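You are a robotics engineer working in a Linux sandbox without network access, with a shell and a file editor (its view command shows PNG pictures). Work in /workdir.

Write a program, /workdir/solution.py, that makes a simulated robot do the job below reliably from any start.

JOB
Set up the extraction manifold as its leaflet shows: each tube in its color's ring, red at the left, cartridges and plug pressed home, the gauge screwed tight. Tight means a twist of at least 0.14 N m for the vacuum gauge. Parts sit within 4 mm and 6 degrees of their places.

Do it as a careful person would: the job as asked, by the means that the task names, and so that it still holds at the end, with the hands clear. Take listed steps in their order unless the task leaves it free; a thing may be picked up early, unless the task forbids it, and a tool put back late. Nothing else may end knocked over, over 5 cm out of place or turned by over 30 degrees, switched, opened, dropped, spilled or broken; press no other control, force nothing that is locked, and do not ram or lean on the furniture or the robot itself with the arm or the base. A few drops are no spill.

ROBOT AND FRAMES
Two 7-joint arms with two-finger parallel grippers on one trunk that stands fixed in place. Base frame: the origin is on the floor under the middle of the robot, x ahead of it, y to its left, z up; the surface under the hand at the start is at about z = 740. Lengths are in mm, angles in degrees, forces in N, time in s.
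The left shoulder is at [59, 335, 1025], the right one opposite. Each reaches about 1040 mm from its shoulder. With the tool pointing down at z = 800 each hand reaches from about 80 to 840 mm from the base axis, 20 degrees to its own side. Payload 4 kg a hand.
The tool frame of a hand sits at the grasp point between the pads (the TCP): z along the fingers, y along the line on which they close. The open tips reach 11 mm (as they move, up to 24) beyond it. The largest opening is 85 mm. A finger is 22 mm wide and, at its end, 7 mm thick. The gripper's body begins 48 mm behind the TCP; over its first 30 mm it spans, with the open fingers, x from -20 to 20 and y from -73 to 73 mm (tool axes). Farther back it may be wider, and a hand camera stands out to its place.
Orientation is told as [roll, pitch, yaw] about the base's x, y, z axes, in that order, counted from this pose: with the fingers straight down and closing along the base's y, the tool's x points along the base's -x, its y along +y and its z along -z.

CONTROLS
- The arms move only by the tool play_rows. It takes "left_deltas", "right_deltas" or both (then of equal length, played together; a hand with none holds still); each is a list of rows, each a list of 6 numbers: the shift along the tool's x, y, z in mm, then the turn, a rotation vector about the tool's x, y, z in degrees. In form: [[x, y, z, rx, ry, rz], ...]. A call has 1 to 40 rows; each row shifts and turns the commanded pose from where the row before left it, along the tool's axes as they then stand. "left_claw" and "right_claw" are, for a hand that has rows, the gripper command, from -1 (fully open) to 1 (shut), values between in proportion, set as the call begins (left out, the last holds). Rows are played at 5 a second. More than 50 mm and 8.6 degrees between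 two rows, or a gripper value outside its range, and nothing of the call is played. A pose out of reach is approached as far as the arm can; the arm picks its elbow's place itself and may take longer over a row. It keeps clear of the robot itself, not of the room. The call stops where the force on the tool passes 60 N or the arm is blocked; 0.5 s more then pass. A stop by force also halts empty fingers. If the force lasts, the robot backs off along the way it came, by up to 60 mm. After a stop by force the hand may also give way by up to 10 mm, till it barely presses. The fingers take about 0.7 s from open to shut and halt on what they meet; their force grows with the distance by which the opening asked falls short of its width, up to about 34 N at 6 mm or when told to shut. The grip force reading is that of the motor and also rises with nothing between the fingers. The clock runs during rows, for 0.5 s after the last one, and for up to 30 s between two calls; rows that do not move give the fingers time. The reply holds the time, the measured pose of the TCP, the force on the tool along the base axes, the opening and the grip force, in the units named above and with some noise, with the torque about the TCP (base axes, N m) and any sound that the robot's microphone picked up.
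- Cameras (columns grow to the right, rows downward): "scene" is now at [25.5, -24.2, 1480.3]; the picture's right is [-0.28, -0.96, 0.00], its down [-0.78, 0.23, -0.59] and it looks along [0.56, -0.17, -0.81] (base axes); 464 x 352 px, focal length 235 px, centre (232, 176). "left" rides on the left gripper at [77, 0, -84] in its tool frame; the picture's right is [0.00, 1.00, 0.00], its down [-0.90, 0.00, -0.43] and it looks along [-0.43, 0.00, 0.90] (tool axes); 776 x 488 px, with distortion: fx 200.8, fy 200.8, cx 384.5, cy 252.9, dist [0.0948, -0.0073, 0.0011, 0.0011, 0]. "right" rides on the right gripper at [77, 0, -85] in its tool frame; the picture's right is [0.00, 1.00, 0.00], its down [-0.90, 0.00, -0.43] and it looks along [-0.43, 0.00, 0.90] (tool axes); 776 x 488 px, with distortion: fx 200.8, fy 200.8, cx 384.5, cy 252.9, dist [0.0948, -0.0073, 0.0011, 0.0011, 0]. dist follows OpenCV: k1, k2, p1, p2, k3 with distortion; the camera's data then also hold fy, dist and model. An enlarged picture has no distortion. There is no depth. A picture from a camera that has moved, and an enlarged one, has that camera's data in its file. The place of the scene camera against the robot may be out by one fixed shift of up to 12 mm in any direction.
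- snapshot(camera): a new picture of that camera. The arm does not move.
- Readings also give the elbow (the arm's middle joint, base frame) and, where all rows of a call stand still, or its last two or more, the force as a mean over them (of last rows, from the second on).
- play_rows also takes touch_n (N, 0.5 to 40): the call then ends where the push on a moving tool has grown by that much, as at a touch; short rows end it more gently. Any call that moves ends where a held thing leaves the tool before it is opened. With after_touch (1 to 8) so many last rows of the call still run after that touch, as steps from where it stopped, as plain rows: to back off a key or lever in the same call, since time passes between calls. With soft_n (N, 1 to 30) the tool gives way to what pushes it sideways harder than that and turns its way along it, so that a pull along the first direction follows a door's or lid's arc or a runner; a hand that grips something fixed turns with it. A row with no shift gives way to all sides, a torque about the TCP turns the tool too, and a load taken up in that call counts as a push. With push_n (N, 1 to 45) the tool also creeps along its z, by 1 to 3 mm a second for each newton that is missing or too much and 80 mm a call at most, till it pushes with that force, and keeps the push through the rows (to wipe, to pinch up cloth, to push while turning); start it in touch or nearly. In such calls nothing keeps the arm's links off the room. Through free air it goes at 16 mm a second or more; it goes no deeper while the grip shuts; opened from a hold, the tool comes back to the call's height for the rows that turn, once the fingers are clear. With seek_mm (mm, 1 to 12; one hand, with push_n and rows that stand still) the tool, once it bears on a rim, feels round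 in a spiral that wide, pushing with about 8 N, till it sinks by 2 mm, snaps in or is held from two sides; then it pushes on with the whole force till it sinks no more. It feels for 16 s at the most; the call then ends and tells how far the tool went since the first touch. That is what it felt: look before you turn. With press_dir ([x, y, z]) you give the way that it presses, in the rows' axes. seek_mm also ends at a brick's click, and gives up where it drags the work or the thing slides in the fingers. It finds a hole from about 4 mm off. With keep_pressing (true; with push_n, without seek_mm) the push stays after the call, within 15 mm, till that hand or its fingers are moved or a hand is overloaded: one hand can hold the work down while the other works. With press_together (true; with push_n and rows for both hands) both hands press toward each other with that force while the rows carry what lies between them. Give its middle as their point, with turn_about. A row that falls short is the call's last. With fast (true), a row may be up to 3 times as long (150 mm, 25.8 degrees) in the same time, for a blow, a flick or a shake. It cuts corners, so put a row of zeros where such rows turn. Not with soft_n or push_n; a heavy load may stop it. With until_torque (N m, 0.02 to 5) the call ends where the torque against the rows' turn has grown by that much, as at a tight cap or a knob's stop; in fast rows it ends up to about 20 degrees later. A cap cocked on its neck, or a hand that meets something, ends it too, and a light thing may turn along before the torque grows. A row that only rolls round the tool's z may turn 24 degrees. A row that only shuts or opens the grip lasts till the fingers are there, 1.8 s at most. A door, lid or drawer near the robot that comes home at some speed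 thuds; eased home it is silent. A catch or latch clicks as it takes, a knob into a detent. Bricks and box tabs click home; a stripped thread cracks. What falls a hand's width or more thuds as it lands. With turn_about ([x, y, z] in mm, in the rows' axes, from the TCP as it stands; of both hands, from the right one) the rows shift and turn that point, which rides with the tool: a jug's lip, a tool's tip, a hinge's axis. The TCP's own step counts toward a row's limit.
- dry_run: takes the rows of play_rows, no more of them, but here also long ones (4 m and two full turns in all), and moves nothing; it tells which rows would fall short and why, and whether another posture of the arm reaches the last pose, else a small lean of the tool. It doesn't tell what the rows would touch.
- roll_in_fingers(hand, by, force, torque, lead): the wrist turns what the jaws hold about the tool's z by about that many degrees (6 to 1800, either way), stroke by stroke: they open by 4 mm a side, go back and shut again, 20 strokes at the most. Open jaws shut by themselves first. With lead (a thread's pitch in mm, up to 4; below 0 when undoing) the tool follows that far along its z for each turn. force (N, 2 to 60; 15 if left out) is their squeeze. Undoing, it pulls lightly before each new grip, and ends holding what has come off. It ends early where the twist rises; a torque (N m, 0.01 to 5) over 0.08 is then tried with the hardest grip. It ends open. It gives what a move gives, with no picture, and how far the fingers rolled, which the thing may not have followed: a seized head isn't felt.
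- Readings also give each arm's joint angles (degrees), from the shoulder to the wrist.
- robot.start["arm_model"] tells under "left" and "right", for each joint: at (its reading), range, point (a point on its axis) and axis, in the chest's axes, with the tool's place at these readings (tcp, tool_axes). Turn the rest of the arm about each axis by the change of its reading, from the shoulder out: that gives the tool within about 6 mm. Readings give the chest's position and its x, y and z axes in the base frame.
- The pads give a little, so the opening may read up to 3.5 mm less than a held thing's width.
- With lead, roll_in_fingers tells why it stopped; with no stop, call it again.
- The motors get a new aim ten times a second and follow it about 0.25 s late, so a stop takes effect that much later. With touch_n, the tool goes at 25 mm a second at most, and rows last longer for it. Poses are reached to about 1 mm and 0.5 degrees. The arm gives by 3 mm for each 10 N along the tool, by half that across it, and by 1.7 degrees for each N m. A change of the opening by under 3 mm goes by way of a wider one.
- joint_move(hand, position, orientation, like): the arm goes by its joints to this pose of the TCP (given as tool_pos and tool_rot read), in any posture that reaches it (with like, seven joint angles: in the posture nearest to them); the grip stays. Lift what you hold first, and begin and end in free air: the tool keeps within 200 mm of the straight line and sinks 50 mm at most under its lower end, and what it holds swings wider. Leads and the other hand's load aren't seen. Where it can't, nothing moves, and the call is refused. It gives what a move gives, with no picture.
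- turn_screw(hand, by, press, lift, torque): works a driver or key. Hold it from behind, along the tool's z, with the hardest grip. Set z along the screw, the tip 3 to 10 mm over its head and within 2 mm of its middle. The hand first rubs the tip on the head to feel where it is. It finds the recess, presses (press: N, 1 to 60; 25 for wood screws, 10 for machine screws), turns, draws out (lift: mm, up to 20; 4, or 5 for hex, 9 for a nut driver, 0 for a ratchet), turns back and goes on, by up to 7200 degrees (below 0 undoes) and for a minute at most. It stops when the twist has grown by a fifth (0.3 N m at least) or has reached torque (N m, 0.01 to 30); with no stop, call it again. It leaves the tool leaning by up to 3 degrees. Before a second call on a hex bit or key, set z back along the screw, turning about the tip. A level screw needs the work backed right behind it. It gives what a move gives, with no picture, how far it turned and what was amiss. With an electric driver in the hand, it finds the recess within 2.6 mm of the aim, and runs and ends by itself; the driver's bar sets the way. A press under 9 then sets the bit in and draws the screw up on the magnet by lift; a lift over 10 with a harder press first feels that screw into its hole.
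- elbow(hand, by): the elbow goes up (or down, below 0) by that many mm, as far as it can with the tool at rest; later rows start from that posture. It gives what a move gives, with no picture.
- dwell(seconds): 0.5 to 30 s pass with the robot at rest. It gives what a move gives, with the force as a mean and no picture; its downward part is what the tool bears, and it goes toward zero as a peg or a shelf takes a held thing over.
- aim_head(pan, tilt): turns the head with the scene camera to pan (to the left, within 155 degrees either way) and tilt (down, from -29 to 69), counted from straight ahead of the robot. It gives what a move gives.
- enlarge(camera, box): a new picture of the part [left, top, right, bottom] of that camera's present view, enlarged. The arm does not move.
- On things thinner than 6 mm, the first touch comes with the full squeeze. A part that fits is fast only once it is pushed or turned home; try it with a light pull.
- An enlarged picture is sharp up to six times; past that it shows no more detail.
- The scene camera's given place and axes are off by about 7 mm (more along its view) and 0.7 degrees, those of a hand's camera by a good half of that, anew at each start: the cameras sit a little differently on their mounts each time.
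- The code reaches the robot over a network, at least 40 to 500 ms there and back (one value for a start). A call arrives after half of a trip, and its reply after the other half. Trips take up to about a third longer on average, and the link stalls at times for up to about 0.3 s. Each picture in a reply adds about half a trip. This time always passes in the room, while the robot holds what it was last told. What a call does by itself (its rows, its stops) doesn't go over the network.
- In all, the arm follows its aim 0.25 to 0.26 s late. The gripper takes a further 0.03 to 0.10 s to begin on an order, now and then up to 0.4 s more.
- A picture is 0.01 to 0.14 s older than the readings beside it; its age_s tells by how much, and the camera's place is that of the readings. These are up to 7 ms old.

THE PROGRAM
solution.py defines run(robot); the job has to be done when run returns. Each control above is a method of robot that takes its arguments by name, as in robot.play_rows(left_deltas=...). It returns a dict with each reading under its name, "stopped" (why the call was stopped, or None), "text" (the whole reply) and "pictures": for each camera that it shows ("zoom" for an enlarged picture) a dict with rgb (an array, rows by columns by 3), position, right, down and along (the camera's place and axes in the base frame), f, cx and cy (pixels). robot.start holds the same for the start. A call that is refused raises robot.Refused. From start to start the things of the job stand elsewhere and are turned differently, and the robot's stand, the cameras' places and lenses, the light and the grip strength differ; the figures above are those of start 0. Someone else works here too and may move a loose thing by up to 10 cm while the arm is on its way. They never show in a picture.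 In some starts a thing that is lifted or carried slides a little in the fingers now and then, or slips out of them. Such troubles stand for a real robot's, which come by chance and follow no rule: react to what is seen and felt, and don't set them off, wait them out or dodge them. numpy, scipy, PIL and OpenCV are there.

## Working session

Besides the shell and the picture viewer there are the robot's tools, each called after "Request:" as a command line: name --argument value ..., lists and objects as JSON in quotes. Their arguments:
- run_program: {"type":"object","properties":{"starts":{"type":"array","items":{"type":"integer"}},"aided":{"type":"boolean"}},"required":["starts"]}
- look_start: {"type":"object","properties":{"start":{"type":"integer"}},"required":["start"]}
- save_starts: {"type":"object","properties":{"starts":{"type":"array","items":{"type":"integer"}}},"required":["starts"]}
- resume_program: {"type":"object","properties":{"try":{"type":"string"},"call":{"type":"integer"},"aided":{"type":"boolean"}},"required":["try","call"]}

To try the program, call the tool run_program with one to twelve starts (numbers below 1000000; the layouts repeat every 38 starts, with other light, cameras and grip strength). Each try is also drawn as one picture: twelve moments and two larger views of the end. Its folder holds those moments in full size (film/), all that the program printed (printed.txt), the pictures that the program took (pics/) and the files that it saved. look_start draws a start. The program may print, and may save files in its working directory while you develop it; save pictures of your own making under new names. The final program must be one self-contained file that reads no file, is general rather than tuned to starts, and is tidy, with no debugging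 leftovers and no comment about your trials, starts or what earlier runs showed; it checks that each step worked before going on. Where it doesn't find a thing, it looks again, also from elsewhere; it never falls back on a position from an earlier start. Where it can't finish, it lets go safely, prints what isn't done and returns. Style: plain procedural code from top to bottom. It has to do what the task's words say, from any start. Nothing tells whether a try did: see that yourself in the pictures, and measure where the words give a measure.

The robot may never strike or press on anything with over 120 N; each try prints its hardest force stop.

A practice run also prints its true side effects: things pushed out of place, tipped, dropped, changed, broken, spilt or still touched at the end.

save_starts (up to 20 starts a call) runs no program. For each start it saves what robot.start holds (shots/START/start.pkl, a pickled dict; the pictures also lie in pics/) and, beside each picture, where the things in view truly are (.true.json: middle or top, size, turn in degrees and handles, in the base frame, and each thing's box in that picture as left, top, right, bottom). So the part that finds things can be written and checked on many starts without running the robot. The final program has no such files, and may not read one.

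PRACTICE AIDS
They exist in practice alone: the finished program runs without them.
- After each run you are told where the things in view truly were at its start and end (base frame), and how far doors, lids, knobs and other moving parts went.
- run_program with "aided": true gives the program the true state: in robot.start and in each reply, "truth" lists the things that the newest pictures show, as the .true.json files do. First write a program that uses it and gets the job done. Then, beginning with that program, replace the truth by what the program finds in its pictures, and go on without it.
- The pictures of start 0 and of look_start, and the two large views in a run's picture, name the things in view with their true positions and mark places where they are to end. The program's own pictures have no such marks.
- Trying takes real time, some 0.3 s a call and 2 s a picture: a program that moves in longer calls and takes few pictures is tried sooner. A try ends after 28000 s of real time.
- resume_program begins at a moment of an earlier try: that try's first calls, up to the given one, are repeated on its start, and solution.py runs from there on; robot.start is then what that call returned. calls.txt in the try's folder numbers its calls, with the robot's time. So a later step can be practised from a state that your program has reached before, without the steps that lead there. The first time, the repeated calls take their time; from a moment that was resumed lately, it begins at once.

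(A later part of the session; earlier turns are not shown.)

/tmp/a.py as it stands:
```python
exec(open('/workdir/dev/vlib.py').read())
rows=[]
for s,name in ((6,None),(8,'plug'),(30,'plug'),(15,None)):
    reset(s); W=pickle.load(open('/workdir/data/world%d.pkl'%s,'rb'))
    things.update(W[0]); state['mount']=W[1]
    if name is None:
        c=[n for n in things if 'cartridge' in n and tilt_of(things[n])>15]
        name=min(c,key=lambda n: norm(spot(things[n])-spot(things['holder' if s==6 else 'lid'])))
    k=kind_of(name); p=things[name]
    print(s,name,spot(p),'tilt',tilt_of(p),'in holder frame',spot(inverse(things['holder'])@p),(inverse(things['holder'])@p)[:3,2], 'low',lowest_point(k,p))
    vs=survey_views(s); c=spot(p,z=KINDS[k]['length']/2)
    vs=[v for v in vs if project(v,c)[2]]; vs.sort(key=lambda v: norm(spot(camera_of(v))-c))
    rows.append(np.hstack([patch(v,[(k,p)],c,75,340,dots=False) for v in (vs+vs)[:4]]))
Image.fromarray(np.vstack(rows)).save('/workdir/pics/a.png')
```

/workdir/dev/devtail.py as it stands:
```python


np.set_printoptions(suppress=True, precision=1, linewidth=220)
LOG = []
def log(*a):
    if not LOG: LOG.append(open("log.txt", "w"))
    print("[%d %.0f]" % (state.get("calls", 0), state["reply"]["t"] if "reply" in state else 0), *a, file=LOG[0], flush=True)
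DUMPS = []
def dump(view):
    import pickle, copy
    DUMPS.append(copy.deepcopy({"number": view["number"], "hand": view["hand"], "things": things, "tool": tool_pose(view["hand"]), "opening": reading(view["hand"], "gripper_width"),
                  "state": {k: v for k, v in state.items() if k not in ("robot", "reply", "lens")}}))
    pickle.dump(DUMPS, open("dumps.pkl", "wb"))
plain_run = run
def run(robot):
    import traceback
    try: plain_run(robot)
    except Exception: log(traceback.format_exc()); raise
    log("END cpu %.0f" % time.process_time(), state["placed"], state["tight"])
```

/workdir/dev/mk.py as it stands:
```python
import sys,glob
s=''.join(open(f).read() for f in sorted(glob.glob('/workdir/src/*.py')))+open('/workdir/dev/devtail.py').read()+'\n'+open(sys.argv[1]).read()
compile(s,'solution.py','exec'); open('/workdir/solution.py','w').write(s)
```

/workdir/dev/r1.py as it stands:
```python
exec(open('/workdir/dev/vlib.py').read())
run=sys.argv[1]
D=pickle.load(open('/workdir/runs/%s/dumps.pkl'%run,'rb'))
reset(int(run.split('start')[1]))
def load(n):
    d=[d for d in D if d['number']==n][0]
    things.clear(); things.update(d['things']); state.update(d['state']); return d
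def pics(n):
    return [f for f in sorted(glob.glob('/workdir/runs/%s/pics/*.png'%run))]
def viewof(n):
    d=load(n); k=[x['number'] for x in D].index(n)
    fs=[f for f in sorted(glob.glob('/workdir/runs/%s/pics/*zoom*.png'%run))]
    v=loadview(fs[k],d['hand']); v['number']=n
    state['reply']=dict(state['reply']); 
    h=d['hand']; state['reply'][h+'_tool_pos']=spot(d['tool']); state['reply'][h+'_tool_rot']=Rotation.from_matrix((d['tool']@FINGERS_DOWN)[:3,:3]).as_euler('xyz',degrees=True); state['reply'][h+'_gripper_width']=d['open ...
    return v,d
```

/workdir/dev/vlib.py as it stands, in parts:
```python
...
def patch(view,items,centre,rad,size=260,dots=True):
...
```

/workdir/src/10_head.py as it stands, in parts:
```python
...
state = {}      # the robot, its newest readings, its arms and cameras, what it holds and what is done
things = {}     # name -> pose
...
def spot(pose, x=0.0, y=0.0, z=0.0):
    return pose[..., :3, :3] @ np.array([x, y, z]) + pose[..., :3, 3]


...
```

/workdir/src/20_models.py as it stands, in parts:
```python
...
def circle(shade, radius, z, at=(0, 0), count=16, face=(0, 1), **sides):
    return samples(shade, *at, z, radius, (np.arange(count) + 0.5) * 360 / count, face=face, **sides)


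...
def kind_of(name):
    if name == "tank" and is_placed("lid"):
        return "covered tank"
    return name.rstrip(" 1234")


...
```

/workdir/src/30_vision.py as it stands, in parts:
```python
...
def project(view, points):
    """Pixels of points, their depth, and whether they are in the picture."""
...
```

View /workdir/pics/a.png

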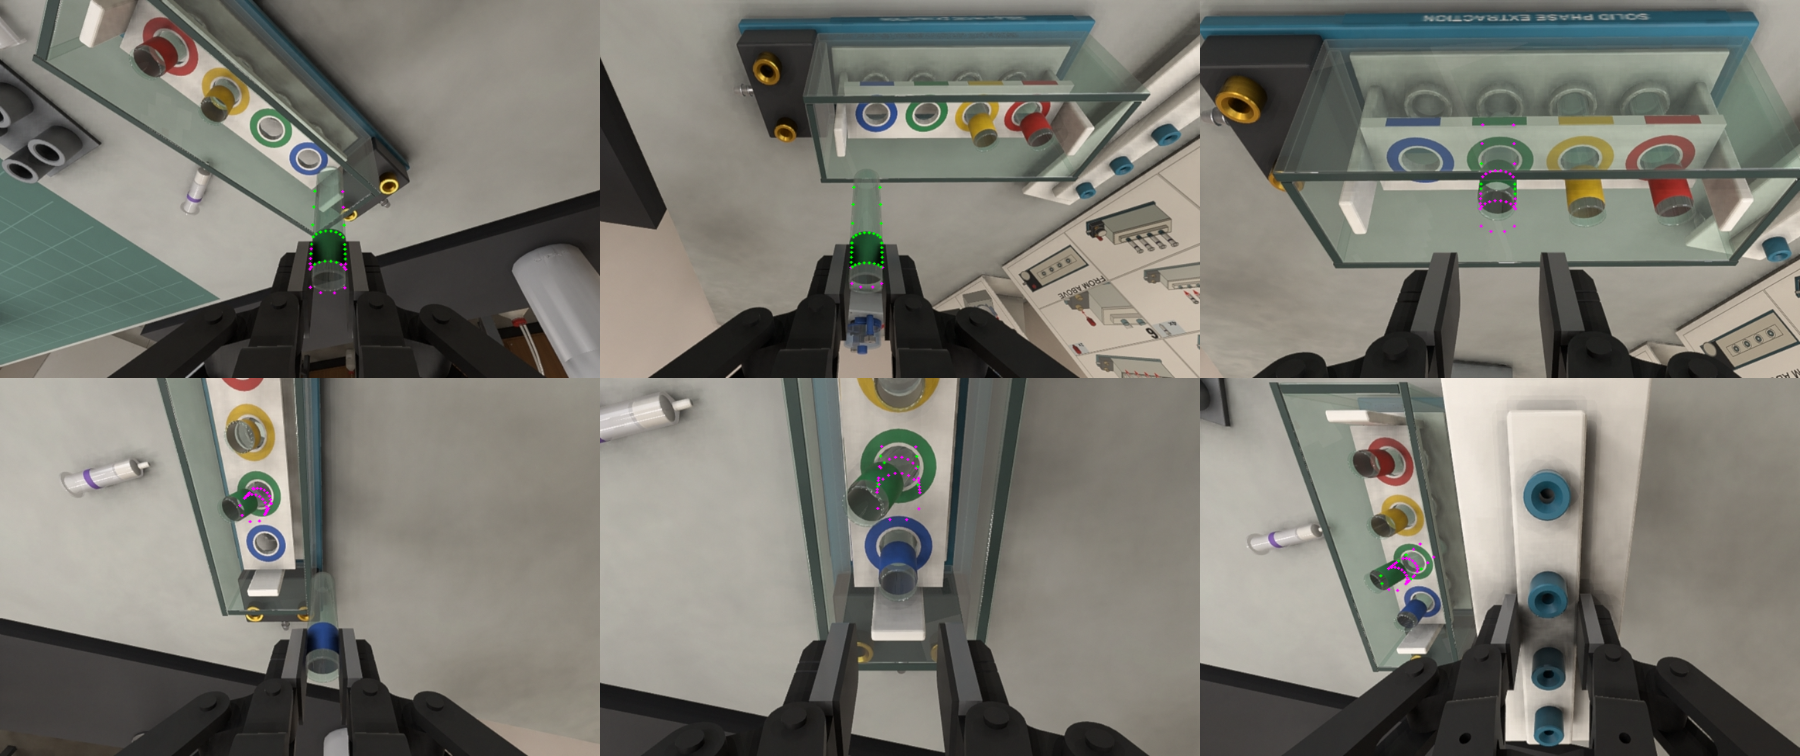

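```bash
cd /workdir && export OMP_NUM_THREADS=1 && sed -i 's/things.update(W\[0\]); state\[.mount.\]=W\[1\]/things.update(W)/' /tmp/a.py && python /tmp/a.py
```

```text
6 cartridge 4 [633.56  95.45 753.91] tilt 91.698080924972 in holder frame [ 28.62 -25.57  13.92] [-1.   -0.01 -0.03] low 740.6973558634035
8 plug [759.52  67.22 752.78] tilt 90.09854301055454 in holder frame [56.18 99.23 12.73] [-0.81  0.59 -0.  ] low 744.729239264409
30 plug [705.61 143.29 752.42] tilt 89.0188184070868 in holder frame [17.53 76.04 12.36] [-0.49 -0.87  0.02] low 744.5714792203988
15 cartridge 4 [710.82 135.73 752.65] tilt 62.55207524534823 in holder frame [37.66 51.1  12.63] [ 0.88 -0.12  0.46] low 750.3349050588575
```

View /workdir/pics/a.png

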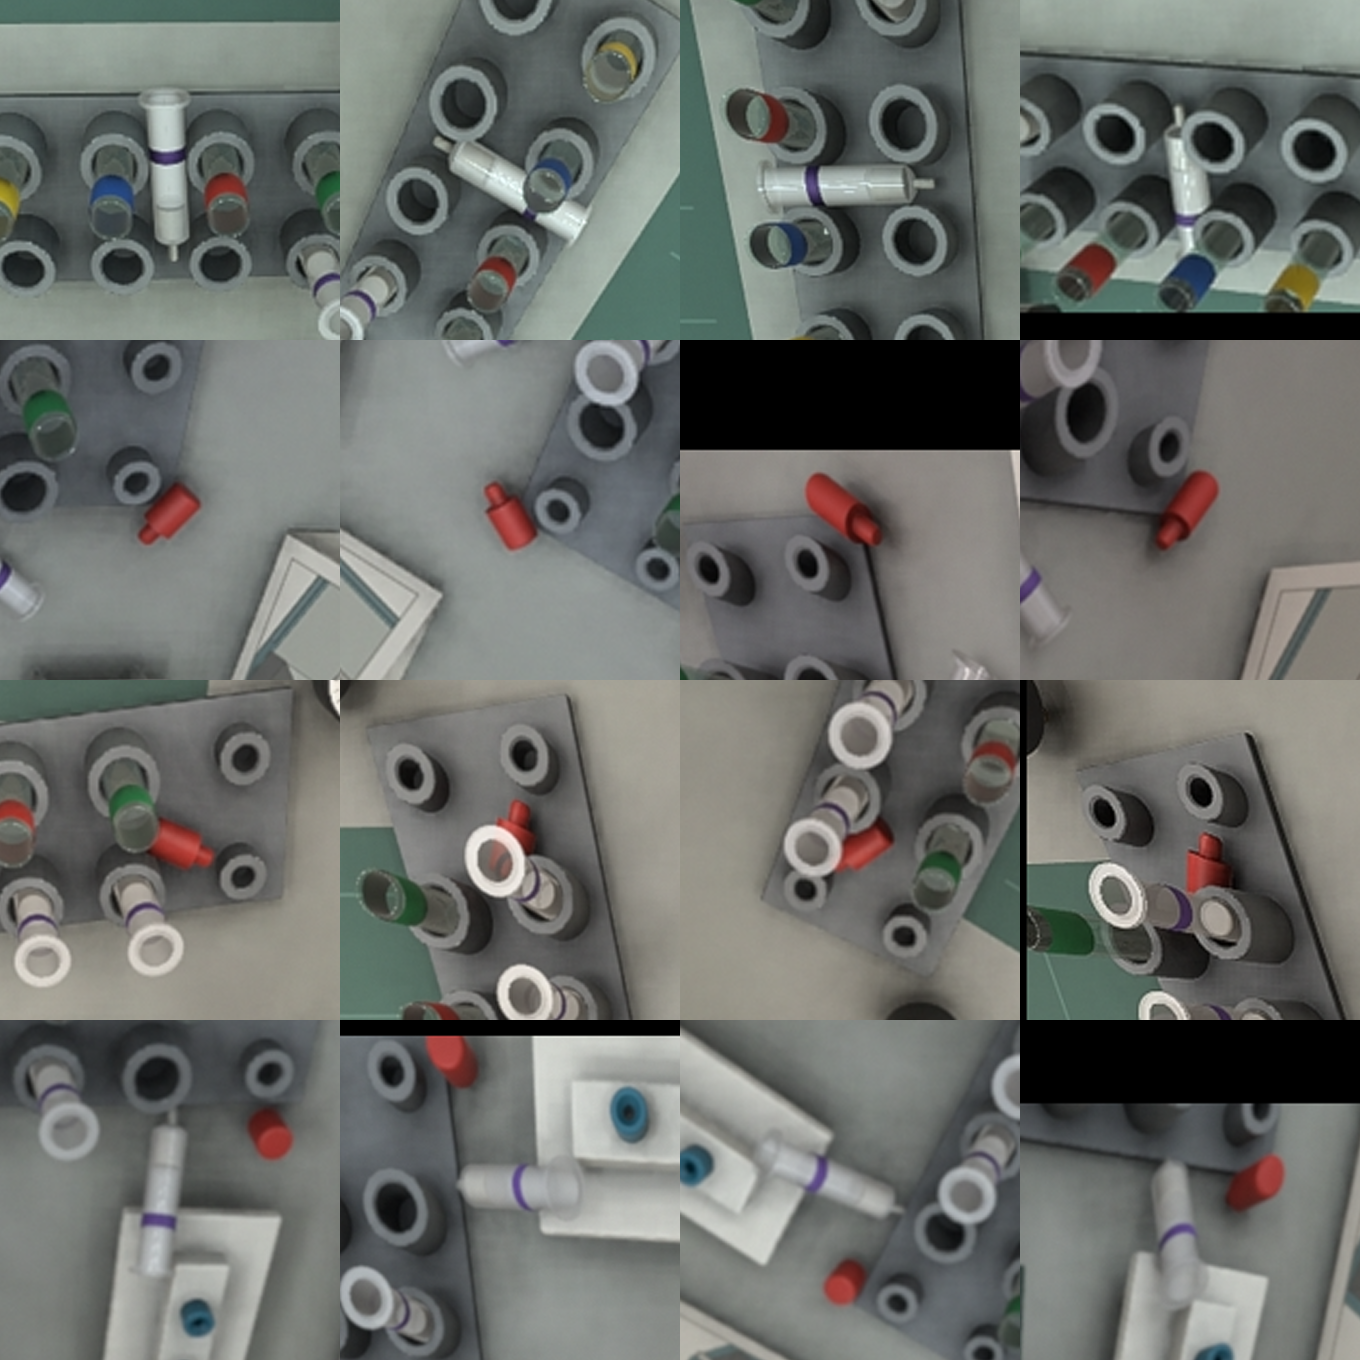

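```bash
cd /workdir && export OMP_NUM_THREADS=1 && cat > /tmp/a.py <<'EOF'
exec(open('/workdir/dev/r1.py').read())
ims=[]
for n in map(int,sys.argv[2:]):
    v,d=viewof(n); name=state['held']; p=things[name]
    ims.append(patch(v,[(kind_of(name),p)],spot(p,z=22),42,400,dots=False))
    for z in (0,8):
        u=project(v,spot(p,z=z))[0]; c,dep,_=project(v,spot(p,z=22)); k=400/(2*42*v['f']/dep)
        cv2.circle(ims[-1],tuple((200+k*(u-c)).astype(int)),2,(255,0,0),-1)
Image.fromarray(np.hstack(ims)).save('/tmp/%s.png'%run)
EOF
python /tmp/a.py 018_start27 86 90 109 && python /tmp/a.py 018_start22 70 91 138 166 && python -c "
from PIL import Image
a=Image.open('/tmp/018_start27.png');b=Image.open('/tmp/018_start22.png');c=Image.new('RGB',(1600,800));c.paste(a,(0,0));c.paste(b,(0,400));c.save('/workdir/pics/a.png')"; python -c "
import json,glob
f=glob.glob('/workdir/shots/8/**/*scene*.true.json',recursive=True)[0]
for t in json.load(open(f)): print(t)" | cut -c1-220
```

```text
time_s
things
```

View /workdir/pics/a.png

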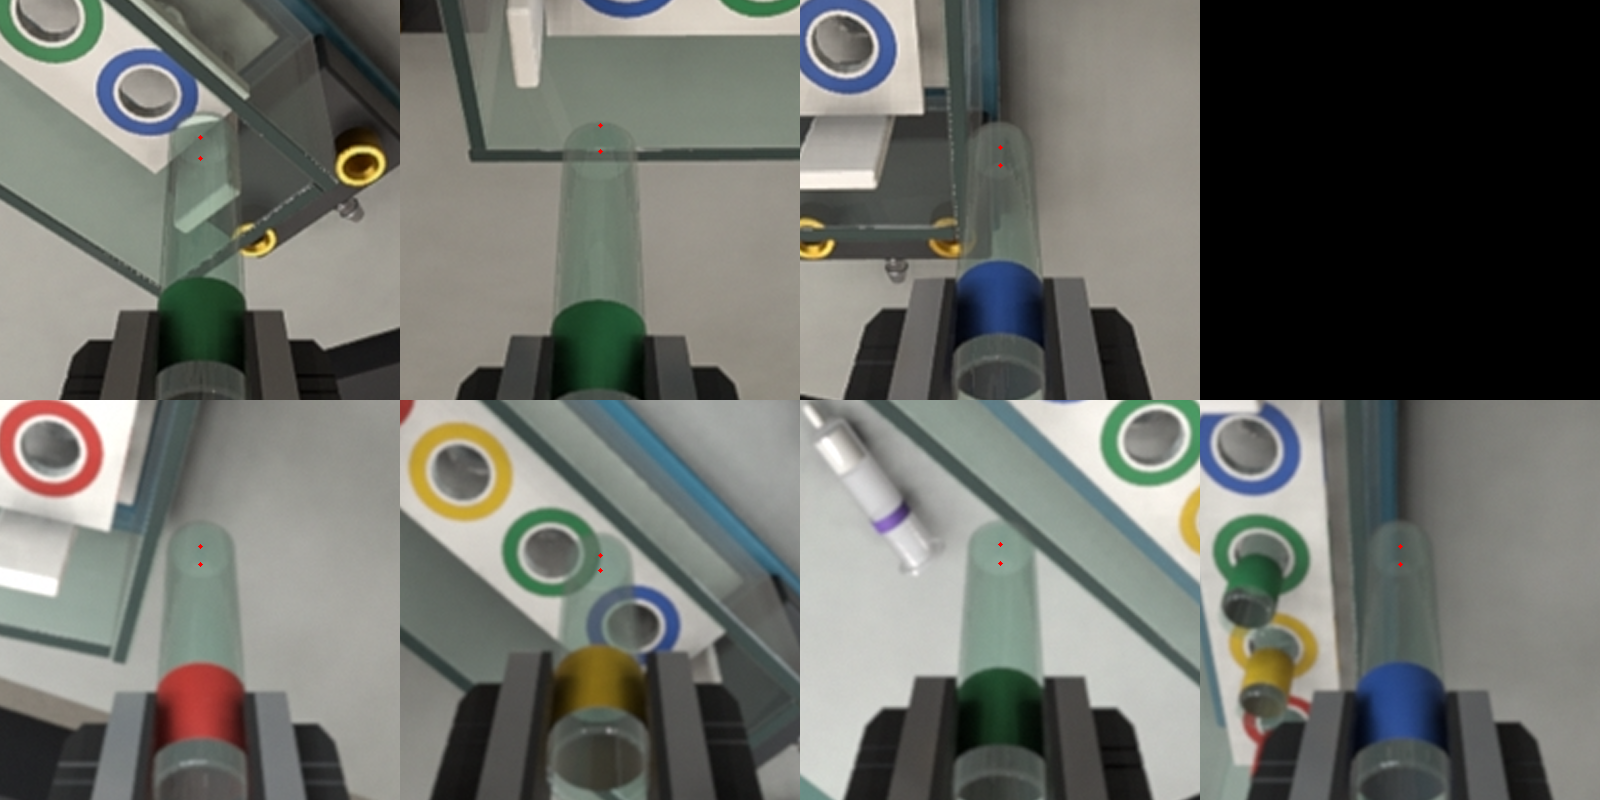

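```bash
cd /workdir && cp -r src src_018
python -c "
import json,glob
f=glob.glob('/workdir/shots/8/**/*scene*.true.json',recursive=True)[0]
for t in json.load(open(f))['things']: print(t)" | cut -c1-200 | sed -n '1,4p;8,14p'; cat dev/truth.py; grep -h -o 'stopped in row [0-9]* ([a-z ]*): .\{0,90\}' runs/018*/log.txt | sed 's/row [0-9]* ([a-z ]*)//' | sort | uniq -c
```

```text
{'name': 'glass manifold tank', 'centre': [489.0, -116.0, 788.0], 'size': [262.0, 86.0, 97.0], 'yaw': -177.0, 'tilt': 0, 'foot_top_z': [740.0, 837.0], 'box': [218, 172, 249, 232]}
{'name': 'tube rack', 'centre': [614.0, -319.0, 780.0], 'size': [183.0, 57.0, 80.0], 'yaw': 95.0, 'tilt': 0, 'foot_top_z': [740.0, 820.0], 'box': [246, 165, 281, 188]}
{'name': 'manifold lid', 'centre': [745.0, -108.0, 767.0], 'size': [200.0, 74.0, 54.0], 'yaw': -90.0, 'tilt': 0, 'foot_top_z': [740.0, 794.0], 'box': [203, 159, 240, 174]}
{'name': 'red collection tube', 'centre': [655.0, 148.0, 782.0], 'size': [16.0, 16.0, 75.0], 'yaw': -90.0, 'tilt': 0, 'foot_top_z': [745.0, 820.0]}
{'name': 'extraction cartridge', 'centre': [431.0, 46.0, 749.0], 'size': [22.0, 22.0, 75.0], 'yaw': 31.0, 'tilt': 87, 'foot_top_z': [736.0, 762.0], 'box': [193, 216, 207, 227]}
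{'name': 'extraction cartridge', 'centre': [587.0, 40.0, 749.0], 'size': [22.0, 22.0, 75.0], 'yaw': 120.0, 'tilt': 87, 'foot_top_z': [736.0, 762.0], 'box': [192, 188, 203, 199]}
{'name': 'extraction cartridge', 'centre': [657.0, 102.0, 782.0], 'size': [22.0, 22.0, 75.0], 'yaw': -90.0, 'tilt': 3, 'foot_top_z': [744.0, 821.0]}
{'name': 'extraction cartridge', 'centre': [682.0, 57.0, 749.0], 'size': [22.0, 22.0, 75.0], 'yaw': 50.0, 'tilt': 87, 'foot_top_z': [734.0, 764.0], 'box': [189, 174, 199, 185]}
{'name': 'vacuum gauge', 'centre': [766.0, 204.0, 758.0], 'size': [40.0, 40.0, 36.0], 'yaw': 32.0, 'tilt': 0, 'foot_top_z': [740.0, 776.0], 'box': [161, 167, 169, 175]}
{'name': 'vent plug', 'centre': [767.0, 79.0, 753.0], 'size': [16.0, 16.0, 29.0], 'yaw': -36.0, 'tilt': 90, 'foot_top_z': [741.0, 764.0]}
{'name': 'parts holder', 'centre': [659.0, 124.0, 756.0], 'size': [88.0, 224.0, 32.0], 'yaw': -90.0, 'tilt': 0, 'foot_top_z': [740.0, 772.0], 'box': [172, 170, 191, 206]}
import json
def truth(s):
    seen={}
    for c in ['scene','left','right']:
        d=json.load(open(f'/workdir/shots/{s}/pics/000_{c}.true.json'))
        for t in d['things']:
            seen[(t['name'],tuple(t.get('centre',[])))]=t
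    return list(seen.values())
      1 stopped in : it sank and bears again, or is held from two sides; the commanded pose is now t
     24 stopped in : the force on the tool changed by as much as was asked; the commanded pose now 
     12 stopped in : the force on the tool changed by as much as was asked; the commanded pose now l
     63 stopped in : the force on the tool changed by as much as was asked; the commanded pose now li
      3 stopped in : the torque grew by the amount asked; the commanded pose is now the measured one
```

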